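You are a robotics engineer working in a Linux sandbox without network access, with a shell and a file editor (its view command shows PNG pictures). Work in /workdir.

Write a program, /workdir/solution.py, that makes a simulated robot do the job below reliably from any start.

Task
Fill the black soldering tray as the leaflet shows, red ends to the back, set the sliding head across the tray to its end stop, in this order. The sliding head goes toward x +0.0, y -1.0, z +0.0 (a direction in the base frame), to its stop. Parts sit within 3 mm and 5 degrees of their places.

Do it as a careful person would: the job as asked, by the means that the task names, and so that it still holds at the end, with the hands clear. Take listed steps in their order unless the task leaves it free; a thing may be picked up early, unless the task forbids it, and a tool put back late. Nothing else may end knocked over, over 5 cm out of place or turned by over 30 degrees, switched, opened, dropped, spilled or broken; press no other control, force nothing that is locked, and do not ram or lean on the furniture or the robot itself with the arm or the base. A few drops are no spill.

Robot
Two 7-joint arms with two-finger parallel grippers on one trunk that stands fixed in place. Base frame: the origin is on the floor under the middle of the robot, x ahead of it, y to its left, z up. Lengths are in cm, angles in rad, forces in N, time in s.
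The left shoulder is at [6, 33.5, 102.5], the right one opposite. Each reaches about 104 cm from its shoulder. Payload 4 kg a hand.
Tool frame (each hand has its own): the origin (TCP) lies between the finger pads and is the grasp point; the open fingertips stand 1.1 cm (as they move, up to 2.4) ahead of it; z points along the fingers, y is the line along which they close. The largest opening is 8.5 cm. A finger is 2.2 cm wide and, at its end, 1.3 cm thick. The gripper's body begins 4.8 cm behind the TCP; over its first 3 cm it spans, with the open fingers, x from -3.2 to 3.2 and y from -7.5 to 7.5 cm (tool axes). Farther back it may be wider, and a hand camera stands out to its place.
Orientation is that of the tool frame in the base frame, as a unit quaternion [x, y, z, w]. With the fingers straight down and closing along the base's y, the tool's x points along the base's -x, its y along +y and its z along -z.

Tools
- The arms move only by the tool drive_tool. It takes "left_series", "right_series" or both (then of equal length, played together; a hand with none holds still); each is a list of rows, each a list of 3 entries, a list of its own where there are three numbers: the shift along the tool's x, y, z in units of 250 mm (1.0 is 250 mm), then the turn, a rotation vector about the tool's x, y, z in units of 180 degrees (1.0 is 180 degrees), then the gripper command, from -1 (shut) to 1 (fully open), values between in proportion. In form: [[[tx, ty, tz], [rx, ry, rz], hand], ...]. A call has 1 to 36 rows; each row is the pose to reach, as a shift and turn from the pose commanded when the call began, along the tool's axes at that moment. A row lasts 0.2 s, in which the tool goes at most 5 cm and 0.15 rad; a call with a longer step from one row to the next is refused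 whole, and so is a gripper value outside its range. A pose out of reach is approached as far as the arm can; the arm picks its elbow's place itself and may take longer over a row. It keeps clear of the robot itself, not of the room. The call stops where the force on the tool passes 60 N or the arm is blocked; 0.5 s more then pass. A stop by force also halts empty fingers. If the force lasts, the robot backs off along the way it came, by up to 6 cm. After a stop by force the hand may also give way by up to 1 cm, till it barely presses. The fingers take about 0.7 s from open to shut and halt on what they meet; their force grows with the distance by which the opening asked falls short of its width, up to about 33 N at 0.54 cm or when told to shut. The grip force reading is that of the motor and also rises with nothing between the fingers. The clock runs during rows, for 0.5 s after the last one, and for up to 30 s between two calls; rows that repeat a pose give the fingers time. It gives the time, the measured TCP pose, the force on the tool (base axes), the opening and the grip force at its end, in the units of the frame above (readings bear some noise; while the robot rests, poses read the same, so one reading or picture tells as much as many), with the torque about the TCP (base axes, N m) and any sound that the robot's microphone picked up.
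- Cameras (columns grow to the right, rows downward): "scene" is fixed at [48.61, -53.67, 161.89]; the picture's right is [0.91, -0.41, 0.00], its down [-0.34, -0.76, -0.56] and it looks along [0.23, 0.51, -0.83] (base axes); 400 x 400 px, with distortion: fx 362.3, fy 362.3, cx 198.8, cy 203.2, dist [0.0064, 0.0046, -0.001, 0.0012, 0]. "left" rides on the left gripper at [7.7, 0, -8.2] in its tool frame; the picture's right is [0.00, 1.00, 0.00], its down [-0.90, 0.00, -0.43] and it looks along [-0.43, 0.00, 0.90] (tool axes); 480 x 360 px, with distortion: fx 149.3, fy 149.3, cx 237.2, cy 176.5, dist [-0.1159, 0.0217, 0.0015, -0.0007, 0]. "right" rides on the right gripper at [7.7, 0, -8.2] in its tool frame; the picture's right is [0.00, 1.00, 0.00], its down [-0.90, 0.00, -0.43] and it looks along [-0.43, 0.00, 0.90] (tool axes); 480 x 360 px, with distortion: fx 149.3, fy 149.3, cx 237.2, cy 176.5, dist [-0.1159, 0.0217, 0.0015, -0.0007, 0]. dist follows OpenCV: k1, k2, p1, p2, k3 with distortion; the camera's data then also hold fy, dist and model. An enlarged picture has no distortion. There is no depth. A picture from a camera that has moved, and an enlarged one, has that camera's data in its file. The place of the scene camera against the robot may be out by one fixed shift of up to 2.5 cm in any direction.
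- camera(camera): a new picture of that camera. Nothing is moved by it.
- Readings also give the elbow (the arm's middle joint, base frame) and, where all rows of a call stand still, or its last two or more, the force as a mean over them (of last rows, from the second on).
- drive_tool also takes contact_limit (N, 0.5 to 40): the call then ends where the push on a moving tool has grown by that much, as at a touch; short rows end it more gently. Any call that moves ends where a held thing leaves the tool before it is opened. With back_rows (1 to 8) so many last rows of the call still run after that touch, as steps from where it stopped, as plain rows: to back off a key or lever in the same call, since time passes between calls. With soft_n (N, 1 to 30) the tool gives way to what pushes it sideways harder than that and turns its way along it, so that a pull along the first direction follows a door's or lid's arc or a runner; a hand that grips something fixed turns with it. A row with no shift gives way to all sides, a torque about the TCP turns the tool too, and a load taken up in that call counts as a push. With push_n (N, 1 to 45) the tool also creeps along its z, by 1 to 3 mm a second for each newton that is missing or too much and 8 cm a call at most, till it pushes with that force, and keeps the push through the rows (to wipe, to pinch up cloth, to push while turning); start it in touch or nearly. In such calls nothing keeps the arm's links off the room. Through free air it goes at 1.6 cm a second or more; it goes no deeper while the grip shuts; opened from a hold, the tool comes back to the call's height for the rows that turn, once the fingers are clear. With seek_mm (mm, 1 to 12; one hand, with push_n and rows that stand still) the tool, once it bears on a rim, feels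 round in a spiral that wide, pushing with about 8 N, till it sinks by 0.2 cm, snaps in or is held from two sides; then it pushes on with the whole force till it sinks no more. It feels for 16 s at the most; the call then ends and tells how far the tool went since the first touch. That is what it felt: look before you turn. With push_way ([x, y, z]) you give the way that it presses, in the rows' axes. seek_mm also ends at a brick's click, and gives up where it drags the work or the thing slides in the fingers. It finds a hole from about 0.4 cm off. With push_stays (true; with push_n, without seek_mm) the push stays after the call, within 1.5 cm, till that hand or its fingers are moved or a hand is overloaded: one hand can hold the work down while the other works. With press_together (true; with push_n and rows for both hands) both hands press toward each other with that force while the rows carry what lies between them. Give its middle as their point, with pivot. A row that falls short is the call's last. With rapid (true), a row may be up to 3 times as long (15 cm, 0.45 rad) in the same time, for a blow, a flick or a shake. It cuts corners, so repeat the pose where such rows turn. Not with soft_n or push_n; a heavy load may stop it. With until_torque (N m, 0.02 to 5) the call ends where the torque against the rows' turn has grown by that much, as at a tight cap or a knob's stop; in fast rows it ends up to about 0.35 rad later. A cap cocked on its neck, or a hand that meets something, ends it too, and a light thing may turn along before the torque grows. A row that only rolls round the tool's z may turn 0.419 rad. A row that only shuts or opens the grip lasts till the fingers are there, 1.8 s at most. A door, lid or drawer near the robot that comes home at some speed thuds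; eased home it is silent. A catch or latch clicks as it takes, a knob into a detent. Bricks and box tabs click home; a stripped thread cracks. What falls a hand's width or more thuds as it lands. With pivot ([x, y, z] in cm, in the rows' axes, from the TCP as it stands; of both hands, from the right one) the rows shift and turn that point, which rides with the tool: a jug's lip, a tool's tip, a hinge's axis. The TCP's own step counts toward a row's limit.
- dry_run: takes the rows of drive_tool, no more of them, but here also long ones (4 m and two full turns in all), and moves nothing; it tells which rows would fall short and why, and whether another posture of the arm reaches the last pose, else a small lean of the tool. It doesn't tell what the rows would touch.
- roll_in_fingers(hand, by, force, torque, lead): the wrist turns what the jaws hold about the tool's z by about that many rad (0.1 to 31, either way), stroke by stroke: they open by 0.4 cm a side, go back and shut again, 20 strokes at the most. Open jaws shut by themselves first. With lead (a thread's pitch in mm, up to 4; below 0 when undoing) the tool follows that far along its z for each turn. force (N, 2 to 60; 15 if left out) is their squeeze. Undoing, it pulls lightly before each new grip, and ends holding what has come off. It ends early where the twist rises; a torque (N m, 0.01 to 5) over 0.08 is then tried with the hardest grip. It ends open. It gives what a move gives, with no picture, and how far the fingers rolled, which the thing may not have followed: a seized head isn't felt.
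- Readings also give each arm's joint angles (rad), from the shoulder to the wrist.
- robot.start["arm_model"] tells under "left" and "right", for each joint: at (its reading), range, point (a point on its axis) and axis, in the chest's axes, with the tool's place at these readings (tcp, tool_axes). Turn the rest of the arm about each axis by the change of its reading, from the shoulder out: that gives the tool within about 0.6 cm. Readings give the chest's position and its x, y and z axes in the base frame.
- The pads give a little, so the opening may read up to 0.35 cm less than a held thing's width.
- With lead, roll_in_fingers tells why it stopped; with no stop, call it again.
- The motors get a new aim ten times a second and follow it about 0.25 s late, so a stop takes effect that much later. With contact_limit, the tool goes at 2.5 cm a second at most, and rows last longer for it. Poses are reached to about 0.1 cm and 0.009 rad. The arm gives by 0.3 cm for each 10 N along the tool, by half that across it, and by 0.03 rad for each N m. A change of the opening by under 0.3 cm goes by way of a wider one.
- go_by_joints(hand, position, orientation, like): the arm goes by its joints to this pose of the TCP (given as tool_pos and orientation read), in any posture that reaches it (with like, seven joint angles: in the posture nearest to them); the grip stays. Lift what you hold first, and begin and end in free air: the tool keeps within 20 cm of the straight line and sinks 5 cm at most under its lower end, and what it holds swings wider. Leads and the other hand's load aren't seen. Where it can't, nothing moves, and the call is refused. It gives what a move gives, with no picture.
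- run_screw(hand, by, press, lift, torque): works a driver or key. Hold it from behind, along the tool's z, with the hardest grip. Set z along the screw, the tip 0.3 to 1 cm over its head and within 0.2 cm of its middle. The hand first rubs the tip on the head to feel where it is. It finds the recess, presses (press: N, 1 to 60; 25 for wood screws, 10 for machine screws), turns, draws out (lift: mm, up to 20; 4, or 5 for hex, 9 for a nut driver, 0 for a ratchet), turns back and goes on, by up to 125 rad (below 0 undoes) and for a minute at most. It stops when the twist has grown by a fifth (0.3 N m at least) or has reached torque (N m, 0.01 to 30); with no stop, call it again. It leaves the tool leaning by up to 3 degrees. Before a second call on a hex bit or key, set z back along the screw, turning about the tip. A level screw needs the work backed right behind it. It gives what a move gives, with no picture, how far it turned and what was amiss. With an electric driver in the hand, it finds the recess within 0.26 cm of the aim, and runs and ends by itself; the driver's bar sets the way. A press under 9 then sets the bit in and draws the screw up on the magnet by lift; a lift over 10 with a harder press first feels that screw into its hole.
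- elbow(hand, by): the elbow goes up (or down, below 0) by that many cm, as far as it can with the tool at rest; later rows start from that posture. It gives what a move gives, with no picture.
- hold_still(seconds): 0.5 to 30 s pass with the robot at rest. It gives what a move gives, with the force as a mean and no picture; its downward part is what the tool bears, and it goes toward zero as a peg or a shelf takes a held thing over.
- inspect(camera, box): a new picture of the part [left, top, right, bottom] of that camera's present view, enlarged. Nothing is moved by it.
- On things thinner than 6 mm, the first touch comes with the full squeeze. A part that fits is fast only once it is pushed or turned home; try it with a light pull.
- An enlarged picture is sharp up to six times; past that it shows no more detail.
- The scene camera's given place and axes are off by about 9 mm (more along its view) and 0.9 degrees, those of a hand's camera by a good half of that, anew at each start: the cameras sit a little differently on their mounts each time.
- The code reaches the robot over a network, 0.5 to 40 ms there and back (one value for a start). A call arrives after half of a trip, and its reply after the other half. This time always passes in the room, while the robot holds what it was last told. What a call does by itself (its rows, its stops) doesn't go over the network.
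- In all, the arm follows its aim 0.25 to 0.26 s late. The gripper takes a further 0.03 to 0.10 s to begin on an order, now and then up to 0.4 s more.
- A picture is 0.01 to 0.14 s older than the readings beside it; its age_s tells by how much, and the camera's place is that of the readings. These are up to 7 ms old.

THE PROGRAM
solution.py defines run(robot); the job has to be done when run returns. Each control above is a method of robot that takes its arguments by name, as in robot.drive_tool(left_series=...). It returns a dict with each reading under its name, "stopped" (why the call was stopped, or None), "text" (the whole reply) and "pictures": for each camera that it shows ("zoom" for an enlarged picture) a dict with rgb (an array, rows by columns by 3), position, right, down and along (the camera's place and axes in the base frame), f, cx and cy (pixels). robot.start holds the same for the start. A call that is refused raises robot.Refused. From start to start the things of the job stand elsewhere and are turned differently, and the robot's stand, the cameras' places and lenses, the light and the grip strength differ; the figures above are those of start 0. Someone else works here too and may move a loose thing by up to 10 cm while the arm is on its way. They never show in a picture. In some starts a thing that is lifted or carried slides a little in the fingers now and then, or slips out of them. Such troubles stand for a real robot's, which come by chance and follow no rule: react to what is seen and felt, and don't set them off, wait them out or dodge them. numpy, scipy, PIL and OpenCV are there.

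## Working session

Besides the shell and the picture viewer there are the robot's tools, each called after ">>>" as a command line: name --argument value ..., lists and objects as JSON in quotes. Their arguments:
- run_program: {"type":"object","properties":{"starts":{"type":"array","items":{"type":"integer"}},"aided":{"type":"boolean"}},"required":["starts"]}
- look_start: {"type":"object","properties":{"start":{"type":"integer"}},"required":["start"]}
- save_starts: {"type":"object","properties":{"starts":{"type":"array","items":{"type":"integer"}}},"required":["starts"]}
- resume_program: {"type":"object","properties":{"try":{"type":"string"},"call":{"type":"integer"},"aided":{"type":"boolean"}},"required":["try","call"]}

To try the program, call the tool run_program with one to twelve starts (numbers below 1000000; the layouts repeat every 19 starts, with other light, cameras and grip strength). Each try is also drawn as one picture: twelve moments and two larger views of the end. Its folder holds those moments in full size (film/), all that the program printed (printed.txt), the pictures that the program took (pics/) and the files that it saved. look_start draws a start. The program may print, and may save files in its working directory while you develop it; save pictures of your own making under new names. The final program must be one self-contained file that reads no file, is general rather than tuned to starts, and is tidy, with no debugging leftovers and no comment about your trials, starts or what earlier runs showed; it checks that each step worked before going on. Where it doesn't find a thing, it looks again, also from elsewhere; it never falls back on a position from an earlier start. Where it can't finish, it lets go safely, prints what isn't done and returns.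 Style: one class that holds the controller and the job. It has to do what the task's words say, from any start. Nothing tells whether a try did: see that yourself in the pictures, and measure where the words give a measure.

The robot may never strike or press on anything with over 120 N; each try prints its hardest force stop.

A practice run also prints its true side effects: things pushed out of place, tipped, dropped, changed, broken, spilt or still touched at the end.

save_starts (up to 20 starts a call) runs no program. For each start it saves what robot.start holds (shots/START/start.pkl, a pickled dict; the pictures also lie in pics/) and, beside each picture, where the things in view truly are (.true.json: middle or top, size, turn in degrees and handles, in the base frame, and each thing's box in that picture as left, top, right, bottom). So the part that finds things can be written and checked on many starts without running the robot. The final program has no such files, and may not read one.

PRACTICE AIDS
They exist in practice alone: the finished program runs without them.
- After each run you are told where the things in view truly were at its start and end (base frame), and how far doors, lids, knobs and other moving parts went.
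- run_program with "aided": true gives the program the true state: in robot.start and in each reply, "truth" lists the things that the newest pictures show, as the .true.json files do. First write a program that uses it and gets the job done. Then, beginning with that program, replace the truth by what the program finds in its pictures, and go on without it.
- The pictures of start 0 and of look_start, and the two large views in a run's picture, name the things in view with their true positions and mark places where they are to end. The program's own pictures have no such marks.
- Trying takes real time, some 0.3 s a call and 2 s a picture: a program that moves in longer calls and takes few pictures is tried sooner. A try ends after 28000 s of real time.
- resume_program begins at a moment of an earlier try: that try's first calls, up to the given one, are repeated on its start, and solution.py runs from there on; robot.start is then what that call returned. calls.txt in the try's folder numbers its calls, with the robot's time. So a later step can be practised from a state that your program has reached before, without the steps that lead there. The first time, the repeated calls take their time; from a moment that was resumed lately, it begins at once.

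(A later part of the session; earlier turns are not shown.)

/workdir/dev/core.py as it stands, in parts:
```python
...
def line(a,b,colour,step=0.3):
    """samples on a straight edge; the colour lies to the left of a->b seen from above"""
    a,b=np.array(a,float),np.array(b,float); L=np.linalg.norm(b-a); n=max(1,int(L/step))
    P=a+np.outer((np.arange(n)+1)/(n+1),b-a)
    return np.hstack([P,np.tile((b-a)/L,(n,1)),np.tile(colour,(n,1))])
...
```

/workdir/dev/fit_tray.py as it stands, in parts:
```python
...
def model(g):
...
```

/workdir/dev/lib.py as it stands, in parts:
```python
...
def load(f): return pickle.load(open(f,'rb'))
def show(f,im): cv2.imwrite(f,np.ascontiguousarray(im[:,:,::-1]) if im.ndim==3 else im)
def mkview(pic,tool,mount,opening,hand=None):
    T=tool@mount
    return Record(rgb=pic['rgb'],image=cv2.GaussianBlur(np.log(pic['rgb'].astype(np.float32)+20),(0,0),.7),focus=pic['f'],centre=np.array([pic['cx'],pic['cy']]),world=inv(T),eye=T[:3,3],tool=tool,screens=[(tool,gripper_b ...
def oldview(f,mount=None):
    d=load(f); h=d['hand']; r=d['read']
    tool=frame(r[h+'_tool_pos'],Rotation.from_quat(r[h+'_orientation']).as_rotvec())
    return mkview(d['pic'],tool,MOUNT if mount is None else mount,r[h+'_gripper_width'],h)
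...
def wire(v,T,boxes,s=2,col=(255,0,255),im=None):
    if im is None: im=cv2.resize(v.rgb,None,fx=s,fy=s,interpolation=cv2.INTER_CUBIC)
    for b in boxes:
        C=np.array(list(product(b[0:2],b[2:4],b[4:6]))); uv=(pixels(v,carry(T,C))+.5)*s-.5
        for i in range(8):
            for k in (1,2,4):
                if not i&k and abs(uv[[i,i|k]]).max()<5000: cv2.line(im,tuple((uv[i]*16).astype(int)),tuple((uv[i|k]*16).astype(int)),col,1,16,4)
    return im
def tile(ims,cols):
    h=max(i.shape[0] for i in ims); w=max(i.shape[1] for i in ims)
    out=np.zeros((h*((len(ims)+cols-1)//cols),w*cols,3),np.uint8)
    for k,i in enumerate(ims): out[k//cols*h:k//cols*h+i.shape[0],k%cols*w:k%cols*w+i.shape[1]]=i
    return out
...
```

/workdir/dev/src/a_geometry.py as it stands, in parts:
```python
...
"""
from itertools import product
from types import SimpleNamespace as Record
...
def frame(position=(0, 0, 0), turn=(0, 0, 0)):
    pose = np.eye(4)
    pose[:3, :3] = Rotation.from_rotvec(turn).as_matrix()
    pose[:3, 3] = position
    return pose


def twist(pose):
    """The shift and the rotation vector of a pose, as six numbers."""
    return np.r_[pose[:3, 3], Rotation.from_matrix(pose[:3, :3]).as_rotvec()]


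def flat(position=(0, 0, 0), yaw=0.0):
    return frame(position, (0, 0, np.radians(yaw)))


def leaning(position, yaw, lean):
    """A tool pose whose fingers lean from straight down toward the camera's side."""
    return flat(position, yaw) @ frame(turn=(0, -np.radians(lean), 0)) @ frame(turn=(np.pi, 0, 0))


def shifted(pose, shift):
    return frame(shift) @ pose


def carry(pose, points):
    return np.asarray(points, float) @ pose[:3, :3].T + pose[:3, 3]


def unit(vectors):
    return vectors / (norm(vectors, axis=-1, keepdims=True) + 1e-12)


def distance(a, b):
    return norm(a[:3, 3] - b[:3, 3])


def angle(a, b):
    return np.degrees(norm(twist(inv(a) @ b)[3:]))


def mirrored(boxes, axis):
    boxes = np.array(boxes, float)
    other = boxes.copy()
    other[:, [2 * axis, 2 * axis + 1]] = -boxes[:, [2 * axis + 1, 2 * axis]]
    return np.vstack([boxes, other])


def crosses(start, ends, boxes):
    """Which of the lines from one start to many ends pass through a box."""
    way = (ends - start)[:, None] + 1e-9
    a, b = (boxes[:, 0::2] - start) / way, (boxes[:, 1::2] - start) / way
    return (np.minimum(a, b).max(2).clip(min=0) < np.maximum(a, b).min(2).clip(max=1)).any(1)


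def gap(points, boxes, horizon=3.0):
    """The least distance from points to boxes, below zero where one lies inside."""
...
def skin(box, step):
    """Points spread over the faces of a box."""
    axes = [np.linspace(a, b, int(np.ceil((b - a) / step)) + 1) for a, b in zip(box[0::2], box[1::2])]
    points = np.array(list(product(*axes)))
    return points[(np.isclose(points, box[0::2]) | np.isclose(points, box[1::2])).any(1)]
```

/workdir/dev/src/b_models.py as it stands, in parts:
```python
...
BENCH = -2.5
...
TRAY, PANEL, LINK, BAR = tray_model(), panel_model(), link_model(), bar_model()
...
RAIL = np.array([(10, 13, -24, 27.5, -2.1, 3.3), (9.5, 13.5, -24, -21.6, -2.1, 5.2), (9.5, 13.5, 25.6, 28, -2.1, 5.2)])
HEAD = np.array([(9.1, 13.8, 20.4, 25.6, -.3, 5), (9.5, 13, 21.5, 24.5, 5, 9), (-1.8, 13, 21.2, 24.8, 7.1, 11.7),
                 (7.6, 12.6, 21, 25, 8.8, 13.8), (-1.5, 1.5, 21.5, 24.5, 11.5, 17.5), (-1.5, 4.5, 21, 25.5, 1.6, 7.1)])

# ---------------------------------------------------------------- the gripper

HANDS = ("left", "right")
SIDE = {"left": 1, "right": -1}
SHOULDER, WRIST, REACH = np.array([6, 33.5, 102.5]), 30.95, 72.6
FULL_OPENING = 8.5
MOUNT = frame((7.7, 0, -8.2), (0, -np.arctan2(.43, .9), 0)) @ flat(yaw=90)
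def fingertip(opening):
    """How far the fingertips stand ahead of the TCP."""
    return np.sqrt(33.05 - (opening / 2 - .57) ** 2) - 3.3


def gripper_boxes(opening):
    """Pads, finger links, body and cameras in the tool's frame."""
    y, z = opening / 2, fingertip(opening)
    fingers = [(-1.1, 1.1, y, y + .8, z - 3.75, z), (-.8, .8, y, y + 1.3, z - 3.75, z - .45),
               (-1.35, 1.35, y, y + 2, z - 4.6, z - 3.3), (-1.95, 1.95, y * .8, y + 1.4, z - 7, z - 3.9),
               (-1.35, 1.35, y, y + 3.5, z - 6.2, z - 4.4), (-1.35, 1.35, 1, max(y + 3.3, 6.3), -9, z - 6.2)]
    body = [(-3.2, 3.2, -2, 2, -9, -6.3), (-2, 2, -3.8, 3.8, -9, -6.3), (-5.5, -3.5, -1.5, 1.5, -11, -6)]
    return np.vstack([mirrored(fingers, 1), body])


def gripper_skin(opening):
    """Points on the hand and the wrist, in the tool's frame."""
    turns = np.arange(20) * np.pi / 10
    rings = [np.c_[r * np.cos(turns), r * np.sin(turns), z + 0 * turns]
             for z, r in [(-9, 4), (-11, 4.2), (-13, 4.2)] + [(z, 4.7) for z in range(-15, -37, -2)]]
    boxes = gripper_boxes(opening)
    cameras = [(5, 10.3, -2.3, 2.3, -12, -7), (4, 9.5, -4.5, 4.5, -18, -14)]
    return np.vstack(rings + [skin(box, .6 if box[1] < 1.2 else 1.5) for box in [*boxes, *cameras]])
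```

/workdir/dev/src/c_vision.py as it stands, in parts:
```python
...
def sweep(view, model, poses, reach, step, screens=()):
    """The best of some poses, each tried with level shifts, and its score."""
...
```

View /tmp/c.png

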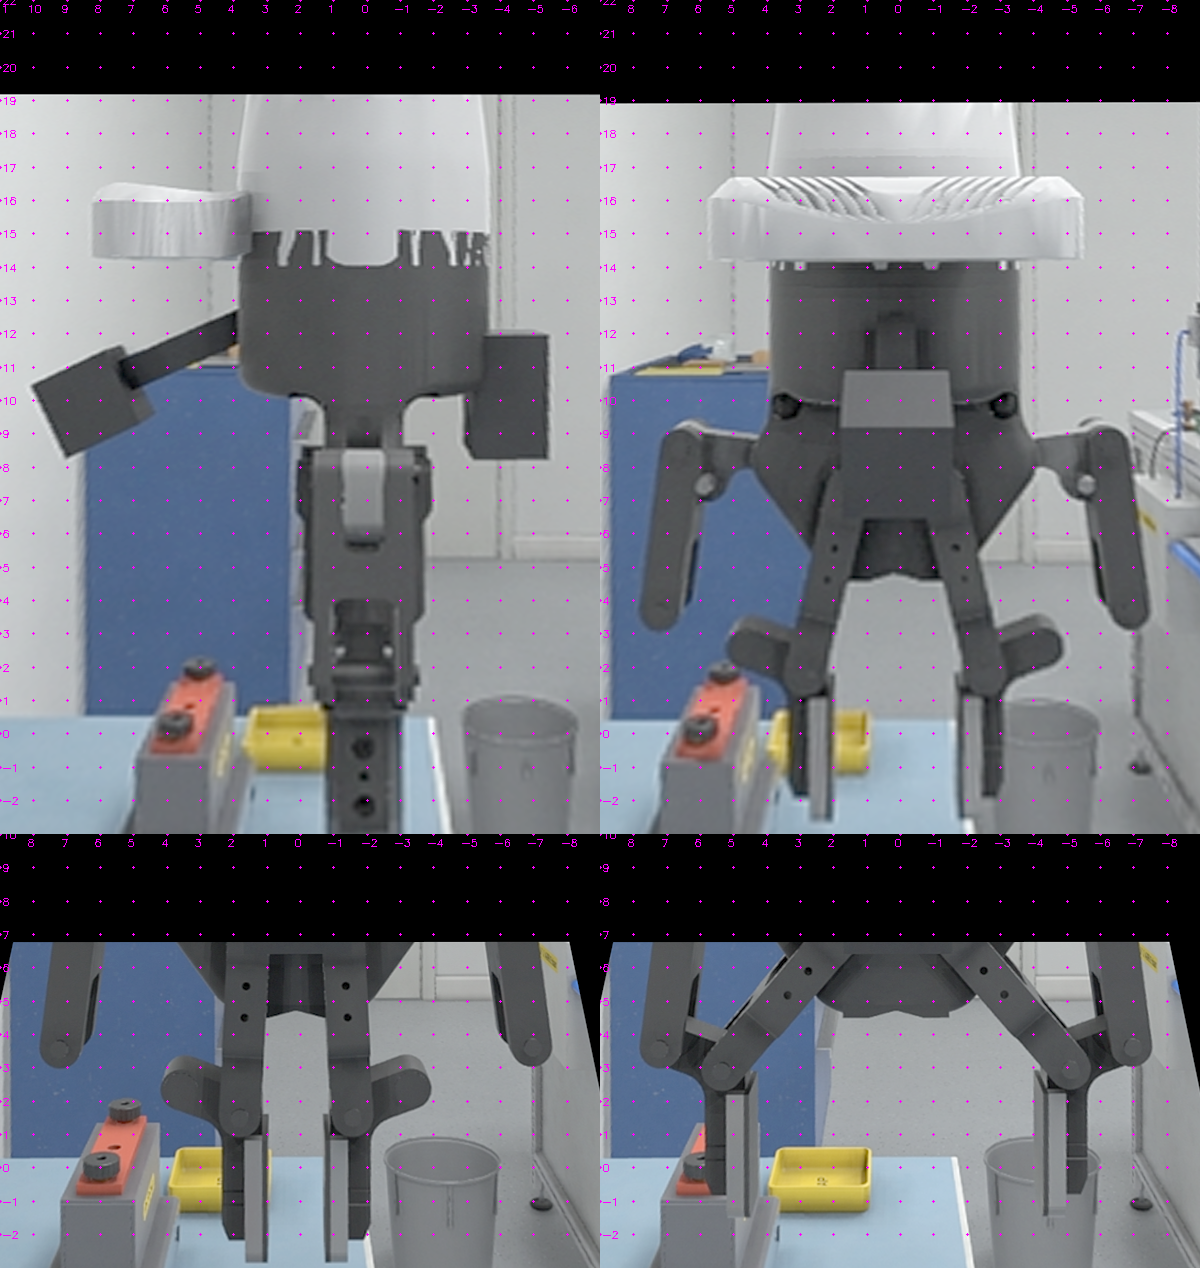

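```bash
cd /workdir/dev/src; python3 - <<'E'
s=open('b_models.py').read()
i=s.index('def gripper_boxes')
s=s[:i]+'''def gripper_boxes(opening):
    """Pads, finger links and palm in the tool's frame."""
    y, z = opening / 2, fingertip(opening)
    half = [(-1.1, 1.1, y, y + .8, z - 3.75, z), (-.8, .8, y, y + 1.3, z - 3.75, z - .45),
            (-1.6, 1.6, y, y + 1.5, z - 5.2, z - 3.6), (-.7, .7, y, y + 3.2, z - 5.9, z - 3.9),
            (-1.95, 1.95, .6 * y, y + 1.4, -7, z - 5.2), (-.7, .7, 5.8, 7.5, -9.3, -3.3),
            (-2, 2, 0, 2.5, -6.5, -4.8), (-2.6, 2.6, 0, 4.2, -10, -6.5)]
    return mirrored(half, 1)


@cache
def gripper_skin(opening):
    """Points on the hand, its cameras and the wrist, in the tool's frame."""
    turns = np.arange(20) * np.pi / 10
    rings = [np.c_[r * np.cos(turns), r * np.sin(turns), z + 0 * turns]
             for z, r in [(-7.8, 3.2)] + [(z, 3.85 if z > -23 else 4.7) for z in range(-10, -37, -2)]]
    cameras = [(6.5, 9.8, -1.4, 1.4, -11.7, -8.2), (3.5, 8, -4.6, 4.6, -16.6, -14.2), (-5.4, -3, -1.5, 1.5, -12, -8.4)]
    boxes = [*gripper_boxes(opening), *cameras]
    return np.vstack(rings + [skin(box, .6 if box[5] > 0 else 1.5) for box in boxes])


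def stretch(hand, tool):
    """The distance from the shoulder to the wrist."""
    return norm(carry(tool, (0, 0, -WRIST)) - SHOULDER * (1, SIDE[hand], 1))


def attitude(hand, tool):
    """A tool's lean, as a level rotation vector, and its yaw, counted the way that this wrist can turn."""
    lean = np.cross((0, 0, -1), tool[:3, 2])
    lean = unit(lean) * np.arctan2(norm(lean), -tool[2, 2])
    ahead = frame(turn=-lean)[:3, :3] @ tool[:3, 0]
    middle = -SIDE[hand] * np.radians(50)
    yaw = (np.arctan2(ahead[1], ahead[0]) - middle + np.pi) % (2 * np.pi) - np.pi + middle
    return np.r_[lean[:2], yaw]


def between(hand, start, goal, step=3.0):
    """Tool poses along a straight way that starts and ends gently; the step is their mean spacing."""
    a, b = (np.r_[pose[:3, 3], attitude(hand, pose)] for pose in (start, goal))
    count = int(max(norm((b - a)[:3]) / step, (norm((b - a)[3:5]) + abs(b[5] - a[5])) / .09)) + 1
    shares = np.arange(1, count + 1) / count
    stations = a + (b - a) * (shares ** 2 * (3 - 2 * shares))[:, None]
    return [frame(s[:3], (s[3], s[4], 0)) @ leaning((0, 0, 0), np.degrees(s[5]), 0) for s in stations]


'''
s=s.replace('''

# ---------------------------------------------------------------- the gripper
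''','''# Room kept over the bench and the tray when travelling, and the leaflet's corner behind the rail.
CLUTTER = np.array([(-21, 60, -90, 90, -9, -.9), (-7.4, 7.4, -15, 15, -2, 1.7), (21, 60, -26, 14, -2, 25)])


# ---------------------------------------------------------------- the gripper
''')
open('b_models.py','w').write(s)
s=open('a_geometry.py').read()
s=s.replace("from itertools import product","from functools import cache\nfrom itertools import product")
open('a_geometry.py','w').write(s)
E
cat > d_robot.py <<'E'
# ---------------------------------------------------------------- the job

class Mishap(Exception):
    """A step did not go as planned."""


class TrayJob:
    POSTURE = [0.3, 0.5, -0.1, 1.4, 0.0, 1.1, -0.3]

    def __init__(self, robot):
        self.robot = robot
        self.state = robot.start
        self.lens = {hand: robot.start["pictures"][hand] for hand in HANDS}
        self.mount = {hand: MOUNT for hand in HANDS}
        self.asked = {hand: FULL_OPENING for hand in HANDS}
        self.held = {hand: None for hand in HANDS}
        self.tray = None

    # ------------------------------------------------------------ readings and plain moves

    def tool(self, hand):
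        return frame(self.state[f"{hand}_tool_pos"], Rotation.from_quat(self.state[f"{hand}_orientation"]).as_rotvec())

    def opening(self, hand):
        return float(np.clip(self.state[f"{hand}_gripper_width"], 0, FULL_OPENING))

    def drive(self, hand, poses, **options):
        """Drive through some poses, one row each; tells whether the tool got to the last."""
        grip = 2 * self.asked[hand] / FULL_OPENING - 1
        for first in range(0, len(poses), 36):
            part, here = poses[first:first + 36], inv(self.tool(hand))
            steps = [twist(here @ pose) for pose in part]
            rows = [[(step[:3] / 25).tolist(), (step[3:] / np.pi).tolist(), grip] for step in steps]
            self.state = self.robot.drive_tool(**{f"{hand}_series": rows}, **options)
            if self.state["stopped"] or distance(self.tool(hand), part[-1]) > 1 or angle(self.tool(hand), part[-1]) > 4:
                return False
        return True

    def move(self, hand, goal, step=3.0, **options):
        return self.drive(hand, between(hand, self.tool(hand), goal, step) + [goal], **options)

    def set_opening(self, hand, opening):
        self.asked[hand] = opening
        self.drive(hand, [self.tool(hand)])

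    def home_pose(self, hand):
        return leaning((48, 33 * SIDE[hand], 105), 0, 10)

    def go_by_joints(self, hand, goal):
        self.state = self.robot.go_by_joints(hand=hand, position=goal[:3, 3].tolist(), like=self.POSTURE,
                                             orientation=Rotation.from_matrix(goal[:3, :3]).as_quat().tolist())

    # ------------------------------------------------------------ travelling

    def room(self, hand, tool, boxes):
        """How far the hand, with what it holds, stays from some boxes in the tray's frame."""
        points, part = gripper_skin(round(self.opening(hand), 1)), self.held[hand]
        if part:
            points = np.vstack([points, carry(part.hold, skin(np.outer(part.model.half, (-1, 1)).ravel(), 1))])
        return gap(carry(inv(self.tray) @ tool, points), boxes)

    def is_free(self, hand, start, goal, margin):
        boxes = np.vstack([RAIL, HEAD, CLUTTER])
        longest = max(REACH, stretch(hand, start), stretch(hand, goal)) + .01
        return all(stretch(hand, pose) < longest and self.room(hand, pose, boxes) > margin
                   for pose in between(hand, start, goal, 1.5))

    def detours(self, hand, pose):
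        """Places to which the hand can withdraw from a pose in a straight line."""
        shifts = [(0, 0, 0), (0, 0, 4), (0, 0, 9), (-3, 0, 16), (-5, 0, 24), (-13, 0, 3), (-20, 0, 6), (0, 8 * SIDE[hand], 4)]
        places = [shifted(pose, shift) for shift in shifts] + [pose @ frame((0, 0, -back)) for back in (8, 16, 24)]
        margin = min(1.2, self.room(hand, pose, np.vstack([RAIL, HEAD, CLUTTER])) - .15)
        return [place for place in places if stretch(hand, place) < REACH + .1 and self.is_free(hand, pose, place, margin)]

    def travel(self, hand, goal):
        """Go to a pose by the shortest way found that keeps clear of the machine."""
        start = self.tool(hand)
        if self.is_free(hand, start, goal, 1.2):
            stations = [start, goal]
        else:
            ways = sorted(product(self.detours(hand, start), self.detours(hand, goal)),
                          key=lambda way: distance(start, way[0]) + distance(*way) + distance(way[1], goal))
            way = next((way for way in ways if self.is_free(hand, *way, 1.2)), None)
            if way is None:
                raise Mishap("there is no clear way for the hand")
            stations = [start, *way, goal]
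        poses = [pose for a, b in zip(stations, stations[1:]) for pose in between(hand, a, b)]
        if not self.drive(hand, poses + [goal]):
            raise Mishap("the arm did not get through")

    # ------------------------------------------------------------ looking

    def look(self, hand, point, radius):
        """An enlarged picture of the surroundings of a point."""
        lens, tool = self.lens[hand], self.tool(hand)
        world = inv(tool @ self.mount[hand])
        x, y, depth = carry(world, point)
        off = np.array([x, y]) / depth
        squeeze = 1 + lens["dist"][0] * (off @ off) + lens["dist"][1] * (off @ off) ** 2
        size = np.array(lens["rgb"].shape[1::-1])
        half = size / size[1] * np.clip(lens["f"] * np.arctan(radius / depth), 27, size[1] / 2 - 1)
        middle = np.clip((lens["cx"], lens["cy"]) + lens["f"] * off * squeeze, half, size - half)
        box = [int(side) for side in (*(middle - half), *(middle + half))]
        picture = self.robot.inspect(camera=hand, box=box)["pictures"]["zoom"]
        return Record(image=cv2.GaussianBlur(np.log(picture["rgb"].astype(np.float32) + 20), (0, 0), .7),
                      focus=picture["f"], centre=np.array([picture["cx"], picture["cy"]]), world=world,
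                      eye=inv(world)[:3, 3], tool=tool, screens=[(tool, gripper_boxes(self.opening(hand)))])

    def viewpoints(self, hand, point, away):
        """Tool poses from which the camera sees a point from so far away, the steepest views first."""
        sight = carry(MOUNT, away * unit(np.array([0, -.12, 1])))
        solid = np.vstack([RAIL, HEAD])
        for lean, yaw in product((20, 30, 40, 50), (0, -30, 30, -60, 60, -90)):
            pose = leaning((0, 0, 0), yaw * SIDE[hand], lean)
            pose[:3, 3] = point - carry(pose, sight)
            eye, aim = carry(inv(self.tray), [(pose @ MOUNT)[:3, 3], point])
            if (stretch(hand, pose) < REACH - .5 and self.room(hand, pose, np.vstack([solid, CLUTTER])) > 1.5
                    and not crosses(eye, aim[None], solid + np.tile((-.8, .8), 3))[0]):
                yield pose

    def find_tray(self, hand):
        """Search the bench for the tray, from one place after another."""
        for x, y in ((52, 12), (52, 0), (58, 25), (45, 12)):
            self.move(hand, leaning((x, y * SIDE[hand], 105), 0, 25))
            guess = flat((x + 18, 0, 76))
            view = self.look(hand, guess[:3, 3], 35)
            outline = Record(edges=TRAY.border, boxes=TRAY.boxes[:1])
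            pose, _ = sweep(view, outline, [guess @ flat(yaw=yaw) for yaw in range(-15, 16, 5)], 22, .8)
            pose, _ = fit([view], outline, pose, (3, 3, 3, .02, .02, .1), (1.5, 1, .5))
            pose, quality = fit([view], TRAY, pose, (1, 1, 1, .02, .02, .05))
            if quality > .45:
                self.tray = pose
                return
        raise Mishap("the tray is not to be found")

    def calibrate(self, hand):
        """Work out how the camera sits on the hand from views of the tray, and where the tray stands."""
        side, sightings = SIDE[hand], []
        for place, yaw, lean in (((-6, 3, 11), 0, 20), ((-10, 6, 9), -25, 35), ((-1, 2, 11), -90, 22),
                                 ((-6, 2, 11), -175, 5), ((-5, 4, 10), 60, 8)):
            self.travel(hand, leaning(carry(self.tray, np.multiply(place, (1, side, 1))), yaw * side, lean))
            view = self.look(hand, self.tray[:3, 3], 15)
            pose, _ = sweep(view, TRAY, [self.tray], 2, .25)
            pose, quality = fit([view], TRAY, pose, (1, 1, 1, .05, .05, .05), (.6, .4, .25, .12, .06))
            if quality > .5:
                sightings.append((view.tool, view.world @ pose))
        if len(sightings) < 4:
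            raise Mishap("the tray is not seen well enough")

        def unpack(x):
            return MOUNT @ frame(x[:3], x[3:6]), flat(x[6:9], x[9])

        def misses(x):
            mount, tray = unpack(x)
            return np.concatenate([twist(inv(tray) @ tool @ mount @ seen) * (1, 1, 1, 20, 20, 20) for tool, seen in sightings])

        result = least_squares(misses, np.r_[np.zeros(6), self.tray[:3, 3], 0], loss="soft_l1", f_scale=.1)
        self.mount[hand], self.tray = unpack(result.x)
        self.note("calib", hand, result.x, np.sqrt((result.fun.reshape(-1, 6) ** 2).mean(0)), len(sightings))

E
cat > /workdir/dev/tail.py <<'E'

import pickle as _pickle
np.set_printoptions(suppress=True,precision=3,linewidth=190)
class Spy:
    def __init__(s,robot):
        s.robot=robot; s.start=robot.start; s.Refused=robot.Refused; s.n=0; s.truth=None; s.t=0
    def __getattr__(s,name):
        f=getattr(s.robot,name)
        def g(**k):
            try: r=f(**k)
            except s.Refused as e:
                print('REFUSED',name,e); raise
            s.n+=1; s.last=r; s.t=r.get('time',s.t)
            if r.get('truth') is not None: s.truth=r['truth']
            if name not in('inspect','camera'):
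                h='left' if 'left_series' in k or k.get('hand')=='left' else 'right'
                o={a:b for a,b in k.items() if 'series' not in a and a not in('hand','position','orientation','like')}
                if h+'_tool_pos' in r:
                    print(f"  [{s.n}] t={r['time']:.1f} {name[:5]} {h[0]} n={len(k.get(h+'_series',[]))} p={r[h+'_tool_pos']} F={r[h+'_ft_force']} w={r[h+'_gripper_width']} g={r[h+'_grasp_force']} q={np.round(r[h+'_joint angles'],1).tolist()} {o or ''} {r['stopped'] or ''}")
                t=r['text']
                extra=[l for l in t.split('\n') if not any(l.startswith(p) for p in ('time','left_','right_','chest'))]
                if extra and any(x.strip() for x in extra): print('     TEXT',' | '.join(extra)[:400])
            return r
        return g
class Dev(TrayJob):
    k=0
    def note(s,*a): print('#',*a)
    def look(s,hand,point,radius,*a,**kw):
        v=super().look(hand,point,radius,*a,**kw); s.k+=1; v.k=s.k
        pic=s.robot.last['pictures']['zoom']
        part=s.held[hand]
        import sys
        who=sys._getframe(1).f_code.co_name
        _pickle.dump(dict(pic=pic,tool=v.tool,mount=s.mount[hand],opening=s.opening(hand),hand=hand,tray=s.tray,truth=s.robot.truth,who=who,point=point,hold=None if part is None else (part.model.name,part.hold)),open(f'v{s.k:03d}.pkl','wb'))
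        print(f'  [{s.robot.n}] look {s.k} {who} {hand} {np.round(point,1)} r={radius}')
        return v
E
cat > /workdir/dev/t_survey.py <<'E'
def run(robot):
    j=Dev(Spy(robot))
    print({k:np.round(v['range'],2).tolist() for k,v in robot.start['arm_model'].items() if k in HANDS})
    for h in HANDS: j.go_by_joints(h,j.home_pose(h))
    j.find_tray('left'); print('tray',twist(j.tray))
    for h,spots in (('left',[(-14,8,28),(-14,28,28),(0,35,28),(17,27,28)]),('right',[(-14,-10,28),(0,-32,34)])):
        j.calibrate(h)
        for x,y,d in spots:
            p=carry(j.tray,(x,y,BENCH)); vp=next(j.viewpoints(h,p,d))
            j.travel(h,vp); j.look(h,p,15 if d<30 else 22)
        if h=='left':
            T=j.robot.truth
            links=[t for t in (T['things'] if isinstance(T,dict) else T or []) if 'link' in t['name']]
            print('LINKS',[(t['centre'],t['yaw']) for t in links])
            for t in sorted(links,key=lambda t:-t['centre'][0])[:2]:
                p=np.array(t['centre']); vp=next(j.viewpoints(h,p,20),None)
                if vp is not None: j.travel(h,vp); j.look(h,p,3)
        j.travel(h,j.home_pose(h))
E
cat > /workdir/dev/build.sh <<'E'
#!/bin/bash
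# build.sh [test file]: with a test file, appends the logging tail
cd /workdir
if [ -n "$1" ]; then cat dev/src/[a-y]_*.py dev/tail.py dev/$1 > solution.py; else cat dev/src/*.py > solution.py; fi
python3 -m py_compile solution.py && wc -l solution.py
E
chmod +x /workdir/dev/build.sh; /workdir/dev/build.sh t_survey.py
```

```text
569 solution.py
```

>>> run_program --starts '[0]' --aided true

```text
start 0: the program ran to its end; ended at 102 s after 42 calls; force stops 0; side effects: none; picture: runs/007_start0/film.png
truly, at the start (base frame, cm): red-ended solar panel middle [55.1, 23.0, 75.5], turned -177.0 degrees; red-ended solar panel middle [55.4, 16.3, 75.5], turned -175.0 degrees; red-ended solar panel middle [55.7, 9.6, 75.5], turned 4.0 degrees; red-ended solar panel middle [56.1, 2.9, 75.5], turned -178.0 degrees; red-ended solar panel middle [56.4, -3.7, 75.5], turned 2.0 degrees; red-ended solar panel middle [56.7, -10.4, 75.5], turned -177.0 degrees; red-ended solar panel middle [57.1, -17.1, 75.5], turned -179.0 degrees; red-ended solar panel middle [57.4, -23.8, 75.5], turned 3.0 degrees; copper link middle [65.4, 32.3, 74.7], turned -24.0 degrees; copper link middle [69.4, 30.1, 74.7], turned 9.0 degrees; copper link middle [89.2, 19.7, 74.7], turned 36.0 degrees; hold-down bar middle [70.2, -30.8, 74.6], turned -3.0 degrees; hold-down bar middle [68.3, -36.9, 74.6], turned 7.0 degrees; sliding head middle [76.1, 21.0, 85.6], slid to 0.0 (shut 0.0, open 41.0)
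truly, at the end (base frame, cm): red-ended solar panel middle [55.1, 23.0, 75.5], turned -177.0 degrees; red-ended solar panel middle [55.4, 16.3, 75.5], turned -175.0 degrees; red-ended solar panel middle [55.7, 9.6, 75.5], turned 4.0 degrees; red-ended solar panel middle [56.1, 2.9, 75.5], turned -178.0 degrees; red-ended solar panel middle [56.4, -3.7, 75.5], turned 2.0 degrees; red-ended solar panel middle [56.7, -10.4, 75.5], turned -177.0 degrees; red-ended solar panel middle [57.1, -17.1, 75.5], turned -179.0 degrees; red-ended solar panel middle [57.4, -23.8, 75.5], turned 3.0 degrees; copper link middle [65.4, 32.3, 74.7], turned -24.0 degrees; copper link middle [69.4, 30.1, 74.7], turned 9.0 degrees; copper link middle [75.8, 29.5, 74.7], turned -14.0 degrees; copper link middle [89.2, 19.7, 74.7], turned 36.0 degrees; hold-down bar middle [70.2, -30.8, 74.6], turned -3.0 degrees; hold-down bar middle [68.3, -36.9, 74.6], turned 7.0 degrees; sliding head middle [76.1, 21.0, 85.6], slid to 0.0 (shut 0.0, open 41.0); red test lead middle [59.5, 47.8, 74.3]
truly, parts that move: sliding head slides from 0 (shut) to 410 (open) mm: 0 at the start, 0 to 0 on the way, 0 at the end
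74.7] r=3
  [26] t=65.2 drive l n=12 p=[48.31, 32.93, 104.79] F=[0.3, 0.3, -0.5] w=8.53 g=0.0 q=[-0.8, 0.3, -1.1, 1.7, 0.3, 1.2, -0.3]  
     TEXT left joints allow a turn about the tool's z of: [4.189, -2.967]
  [27] t=68.6 drive r n=14 p=[64.51, -4.88, 87.27] F=[-0.1, -0.2, 0.1] w=8.52 g=0.0 q=[0.5, 0.8, 0.0, 1.4, 0.2, 0.7, -0.7]  
     TEXT right joints allow a turn about the tool's z of: [3.142, -4.363]
  [28] look 12 calibrate right [70.5 -2.1 76.2] r=15
  [29] t=71.4 drive r n=10 p=[60.35, -8.2, 85.07] F=[0.1, 0.3, 0.1] w=8.52 g=0.0 q=[0.4, 0.6, -0.0, 1.9, 0.4, -0.0, -0.4]  
     TEXT right joints allow a turn about the tool's z of: [4.538, -4.712]
  [30] look 13 calibrate right [70.5 -2.1 76.2] r=15
  [31] t=76.2 drive r n=20 p=[69.46, -4.11, 87.26] F=[1.0, 0.0, -0.4] w=8.52 g=0.1 q=[-0.0, 1.2, -0.9, 0.8, 0.5, 1.2, 1.0]  
     TEXT right joints allow a turn about the tool's z of: [4.538, -2.269]
  [32] look 14 calibrate right [70.5 -2.1 76.2] r=15
  [33] t=81.4 drive r n=22 p=[64.56, -3.93, 87.05] F=[0.8, -0.1, 0.6] w=8.52 g=0.1 q=[0.2, 1.2, -1.0, 0.7, 0.8, 1.6, 2.3]  
     TEXT right joints allow a turn about the tool's z of: [5.76, -0.698]
  [34] look 15 calibrate right [70.5 -2.1 76.2] r=15
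  [35] t=89.5 drive r n=36 p=[65.14, -5.8, 86.3] F=[-0.5, -0.6, 1.1] w=8.52 g=0.0 q=[0.3, 1.0, -0.4, 0.8, 0.5, 1.4, -1.1]  
     TEXT right joints allow a turn about the tool's z of: [2.269, -4.363]
  [36] t=92.6 drive r n=13 p=[65.68, -5.99, 86.21] F=[0.0, 0.7, 0.8] w=8.52 g=0.0 q=[0.4, 1.0, -0.3, 0.9, 0.4, 1.3, -1.7]  
     TEXT right joints allow a turn about the tool's z of: [1.571, -5.061]
  [37] look 16 calibrate right [70.5 -2.1 76.2] r=15
# calib right [-0.08   0.056 -0.023  0.    -0.002 -0.001 70.593 -1.979 76.193 -0.015] [0.029 0.052 0.08  0.068 0.174 0.021] 5
  [38] t=96.9 drive r n=17 p=[51.51, -12.07, 91.37] F=[0.4, 0.0, 0.0] w=8.52 g=0.0 q=[0.2, 0.5, -0.5, 1.9, 0.7, 0.7, -1.1]  
     TEXT right joints allow a turn about the tool's z of: [3.491, -4.538]
  [39] look 17 run right [ 56.6 -12.   73.7] r=15
  [40] t=99.4 drive r n=10 p=[65.24, -34.09, 97.37] F=[0.0, 0.3, 0.3] w=8.52 g=0.1 q=[-0.4, 0.6, -0.6, 1.5, 0.5, 0.9, -0.3]  
     TEXT right joints allow a turn about the tool's z of: [3.84, -3.84]
  [41] look 18 run right [ 70.6 -34.   73.7] r=22
  [42] t=101.6 drive r n=8 p=[48.13, -32.87, 104.82] F=[0.6, -0.7, -0.5] w=8.52 g=0.0 q=[-0.6, 0.2, -0.8, 1.7, 0.2, 1.1, -0.2]  
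     TEXT right joints allow a turn about the tool's z of: [2.967, -4.189]
```

```bash
cd /workdir; head -c 5000 runs/007_start0/printed.txt; python3 - <<'E'
import pickle
d=pickle.load(open('/workdir/runs/007_start0/v008.pkl','rb')); print(d['truth'])
E
```

```text
{'left': [[-3.05, 3.05], [-2.2, 2.2], [-3.05, 3.05], [0.03, 2.53], [-3.05, 3.05], [-2.04, 2.04], [-3.05, 3.05]], 'right': [[-3.05, 3.05], [-2.2, 2.2], [-3.05, 3.05], [0.03, 2.53], [-3.05, 3.05], [-2.04, 2.04], [-3.05, 3.05]]}
  [1] t=8.6 go_by l n=0 p=[47.86, 32.92, 105.02] F=[0.8, -0.6, -0.2] w=8.53 g=0.0 q=[0.0, 0.2, 0.0, 1.7, -0.0, 1.1, 0.0]  
  [2] t=16.5 go_by r n=0 p=[48.04, -32.94, 105.14] F=[-0.2, 0.0, 0.9] w=8.52 g=0.1 q=[-0.0, 0.2, -0.0, 1.7, 0.0, 1.1, -0.0]  
  [3] t=18.8 drive l n=9 p=[52.04, 12.05, 104.92] F=[0.6, -0.4, 0.1] w=8.53 g=0.1 q=[0.4, 0.2, -0.2, 1.7, 0.3, 0.9, -0.8]  
     TEXT left joints allow a turn about the tool's z of: [4.363, -2.443]
  [4] look 1 find_tray left [70.  0. 76.] r=35
tray [70.279 -2.444 76.695  0.009  0.009 -0.005]
  [5] t=22.2 drive l n=10 p=[64.65, 0.54, 88.16] F=[-0.1, -0.3, 0.6] w=8.53 g=0.1 q=[0.5, 0.8, -0.1, 1.3, 0.4, 0.8, -0.8]  
     TEXT left joints allow a turn about the tool's z of: [4.363, -3.142]
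  [6] look 2 calibrate left [70.3 -2.4 76.7] r=15
  [7] t=25.1 drive l n=10 p=[60.38, 3.65, 85.82] F=[0.3, -0.2, -0.4] w=8.53 g=0.1 q=[0.5, 0.6, 0.0, 1.9, 0.6, 0.0, -0.7]  
     TEXT left joints allow a turn about the tool's z of: [4.538, -4.363]
  [8] look 3 calibrate left [70.3 -2.4 76.7] r=15
  [9] t=30.0 drive l n=20 p=[69.29, -0.93, 87.71] F=[-0.7, 0.9, 0.7] w=8.53 g=0.1 q=[0.1, 1.2, -1.0, 0.7, 0.6, 1.3, 1.0]  
     TEXT left joints allow a turn about the tool's z of: [2.269, -4.363]
  [10] look 4 calibrate left [70.3 -2.4 76.7] r=15
  [11] t=35.2 drive l n=22 p=[64.37, -0.36, 87.7] F=[0.3, 0.3, -0.6] w=8.53 g=0.0 q=[0.3, 1.2, -1.0, 0.5, 0.9, 1.7, 2.3]  
     TEXT left joints allow a turn about the tool's z of: [0.698, -5.585]
  [12] look 5 calibrate left [70.3 -2.4 76.7] r=15
  [13] t=43.5 drive l n=36 p=[65.29, 1.08, 87.05] F=[-0.6, -0.1, 0.1] w=8.53 g=0.0 q=[0.4, 1.1, -0.5, 0.7, 0.6, 1.5, -1.1]  
     TEXT left joints allow a turn about the tool's z of: [4.363, -2.094]
  [14] t=46.6 drive l n=13 p=[65.22, 1.63, 86.78] F=[-0.6, -0.7, -0.1] w=8.53 g=0.0 q=[0.4, 1.1, -0.4, 0.7, 0.5, 1.4, -1.8]  
     TEXT left joints allow a turn about the tool's z of: [4.887, -1.396]
  [15] look 6 calibrate left [70.3 -2.4 76.7] r=15
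# calib left [-0.437 -0.152  0.629  0.     0.001 -0.    70.493 -2.057 76.163 -0.216] [0.037 0.053 0.039 0.033 0.052 0.008] 5
  [16] t=50.6 drive l n=16 p=[51.6, 6.02, 91.13] F=[-1.0, 0.3, 0.1] w=8.53 g=0.2 q=[0.2, 0.6, -0.7, 1.7, 0.8, 0.8, -1.3]  
     TEXT left joints allow a turn about the tool's z of: [4.712, -3.316]
  [17] look 7 run left [56.5  6.  73.7] r=15
  [18] t=52.8 drive l n=8 p=[51.54, 25.87, 91.42] F=[0.6, 0.3, 0.1] w=8.53 g=0.1 q=[-0.4, 0.4, -0.8, 2.0, 0.7, 0.6, -0.9]  
     TEXT left joints allow a turn about the tool's z of: [4.363, -4.014]
  [19] look 8 run left [56.6 26.  73.7] r=15
  [20] t=54.7 drive l n=7 p=[65.54, 32.9, 91.24] F=[-0.7, 0.0, 0.0] w=8.53 g=0.0 q=[-0.4, 0.7, -0.8, 1.6, 0.7, 0.8, -0.6]  
     TEXT left joints allow a turn about the tool's z of: [3.84, -3.84]
  [21] look 9 run left [70.6 32.9 73.7] r=15
  [22] t=59.3 drive l n=20 p=[82.21, 34.34, 88.63] F=[-0.8, -1.0, -0.4] w=8.53 g=0.1 q=[-0.5, 1.4, -1.3, 0.6, 0.6, 1.2, 1.1]  
     TEXT left joints allow a turn about the tool's z of: [2.094, -4.363]
  [23] look 10 run left [87.6 24.9 73.7] r=15
LINKS [([65.4, 32.3, 74.7], -24.0), ([69.4, 30.1, 74.7], 9.0), ([75.8, 29.5, 74.7], -14.0), ([89.2, 19.7, 74.7], 36.0)]
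  [24] t=62.3 drive l n=12 p=[71.51, 31.86, 84.18] F=[-0.5, 0.6, -0.1] w=8.53 g=0.1 q=[-0.5, 1.0, -0.9, 1.3, 0.8, 0.8, 0.1]  
     TEXT left joints allow a turn about the tool's z of: [3.142, -4.189]
  [25] look 11 run left [75.8 29.5 74.7] r=3
  [26] t=65.2 drive l n=12 p=[48.31, 32.93, 104.79] F=[0.3, 0.3, -0.5] w=8.53 g=0.0 q=[-0.8, 0.3, -1.1, 1.7, 0.3, 1.2, -0.3]  
     TEXT left joints allow a turn about the tool's z of: [4.189, -2.967]
  [27] t=68.6 drive r n=14 p=[64.51, -4.88, 87.27] F=[-0.1, -0.2, 0.1] w=8.52 g=0.0 q=[0.5, 0.8, 0.0, 1.4, 0.2, 0.7, -0.7]  
     TEXT right joints allow a turn about the tool's z of: [3.142, -4.363]
  [28] look 12 calibrate right [70.5 -2.1 76.2] r=15
  [29] t=71.4 drive r n=10 p=[60.35, -8.2, 85.07] F=[0.1, 0.3, 0.1] w=8.52 g=0.0 q=[0.4, 0.6, -0.0, 1.9, 0.4, -0.0, -0.4]  
     TEXT right joints allow a turn about the tool's z of: [4.538, -4.712]
  [30] look 13 calibrate right [70.5 -2.1 76.2] r=15
  [31] t=76.2 drive r n=20 p=[69.46, -4.11, 87.26] F=[1.0, 0.0, -0.4] w=8.52 g=0.1 q=[-0.0, 1.2, -0.9, 0.8, 0.5, 1.2, 1.0]  
     TEXT right joints allow a turn about the tool's z of: [4.538, -2.269]
  [32] look 14 calibrate right [70.5 -2.1 76.2] r=15
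  [33] t=81.4 drive r n=22 p=[64.56, -3.93, 87.05] F=[0.8, -0.1, 0.6] w=8.52 g=0.1 q=[0.2, 1.2, -1.0, 0.7, 0.8, 1.6, 2.3]  
     TEXT right joints allow a turn about the tool's z of: [5.76, -0.698]
  [34] look 15 calibrate right [70.5 -2.1 76.2] r=15
  [35] t=89.5 drive r n=36 p=[65.14, -5.8, 86.3] F=[-0.5, -0.6, 1.1] w=8.52 g=0.0 q=[0.3, 1.0, -0.4, 0.8, 0.5, 1.4, -[{'name': 'red-ended solar panel', 'centre': [55.1, 23.0, 75.5], 'size': [5.8, 3.6, 0.3], 'yaw': -177.0, 'tilt': 0, 'foot_top_z': [75.4, 75.7]}, {'name': 'red-ended solar panel', 'centre': [55.4, 16.3, 75.5], 'size': [5.8, 3.6, 0.3], 'yaw': -175.0, 'tilt': 0, 'foot_top_z': [75.4, 75.7]}, {'name': 'red-ended solar panel', 'centre': [55.7, 9.6, 75.5], 'size': [5.8, 3.6, 0.3], 'yaw': 4.0, 'tilt': 0, 'foot_top_z': [75.4, 75.7]}, {'name': 'red-ended solar panel', 'centre': [56.1, 2.9, 75.5], 'size': [5.8, 3.6, 0.3], 'yaw': -178.0, 'tilt': 0, 'foot_top_z': [75.4, 75.7]}, {'name': 'red-ended solar panel', 'centre': [56.4, -3.7, 75.5], 'size': [5.8, 3.6, 0.3], 'yaw': 2.0, 'tilt': 0, 'foot_top_z': [75.4, 75.7]}, {'name': 'red-ended solar panel', 'centre': [56.7, -10.4, 75.5], 'size': [5.8, 3.6, 0.3], 'yaw': -177.0, 'tilt': 0, 'foot_top_z': [75.4, 75.7]}, {'name': 'red-ended solar panel', 'centre': [57.1, -17.1, 75.5], 'size': [5.8, 3.6, 0.3], 'yaw': -179.0, 'tilt': 0, 'foot_top_z': [75.4, 75.7]}, {'name': 'red-ended solar panel', 'centre': [57.4, -23.8, 75.5], 'size': [5.8, 3.6, 0.3], 'yaw': 3.0, 'tilt': 0, 'foot_top_z': [75.4, 75.7]}, {'name': 'copper link', 'centre': [65.4, 32.3, 74.7], 'size': [1.4, 1.9, 1.4], 'yaw': -24.0, 'tilt': 0, 'foot_top_z': [74.0, 75.4]}, {'name': 'copper link', 'centre': [69.4, 30.1, 74.7], 'size': [1.4, 1.9, 1.4], 'yaw': 9.0, 'tilt': 0, 'foot_top_z': [74.0, 75.4]}, {'name': 'copper link',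 'centre': [89.2, 19.7, 74.7], 'size': [1.4, 1.9, 1.4], 'yaw': 36.0, 'tilt': 0, 'foot_top_z': [74.0, 75.4]}, {'name': 'hold-down bar', 'centre': [70.2, -30.8, 74.6], 'size': [28.2, 1.4, 1.2], 'yaw': -3.0, 'tilt': 0, 'foot_top_z': [74.0, 75.2]}, {'name': 'hold-down bar', 'centre': [68.3, -36.9, 74.6], 'size': [28.2, 1.4, 1.2], 'yaw': 7.0, 'tilt': 0, 'foot_top_z': [74.0, 75.2]}, {'name': 'sliding head', 'centre': [76.1, 21.0, 85.6], 'handles': [[70.5, 21.0, 91.2]], 'moves': 'slides', 'axis': [0.0, -1.0, 0.0], 'now': 0.0, 'shut_open': [0.0, 41.0]}, {'name': 'red test lead', 'centre': [59.5, 47.8, 74.3], 'corners': [[61.4, 52.6, 74.6], [57.6, 52.6, 74.6], [58.2, 44.2, 74.2], [60.9, 44.1, 74.2]], 'top_z': 74.6}, {'name': 'long panel board', 'centre': [56.2, -0.4, 74.7], 'size': [53.0, 6.8, 1.4], 'yaw': -87.0, 'tilt': 0, 'foot_top_z': [74.0, 75.4]}]
```

```bash
cd /workdir; cat >> dev/lib.py <<'E'
def newview(f,mount=None):
    d=load(f); v=mkview(d['pic'],d['tool'],d['mount'] if mount is None else mount,d['opening'],d['hand']); v.d=d; return v
E
cat > /tmp/t.py <<'E'
exec(open('/workdir/dev/lib.py').read())
M=load('dev/mounts1.pkl')
v=oldview('runs/006_start1/fing0_z.pkl',M['right'])
im=(v.rgb/255.)**.6*255; v.rgb=im.astype(np.uint8)
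a=wire(v,v.tool,gripper_boxes(8.52)[[0,8]],s=3)
b=cv2.resize(v.rgb,None,fx=3,fy=3,interpolation=cv2.INTER_CUBIC)
show('/tmp/a.png',np.vstack([b[:600],a[:600]]))
show('/tmp/b.png',tile([newview(f'runs/007_start0/v{k:03d}.pkl').rgb for k in (1,2,3,4,5,6,7,8,9,10,11,18)],4))
E
python3 /tmp/t.py
```

```text
(no output)
```

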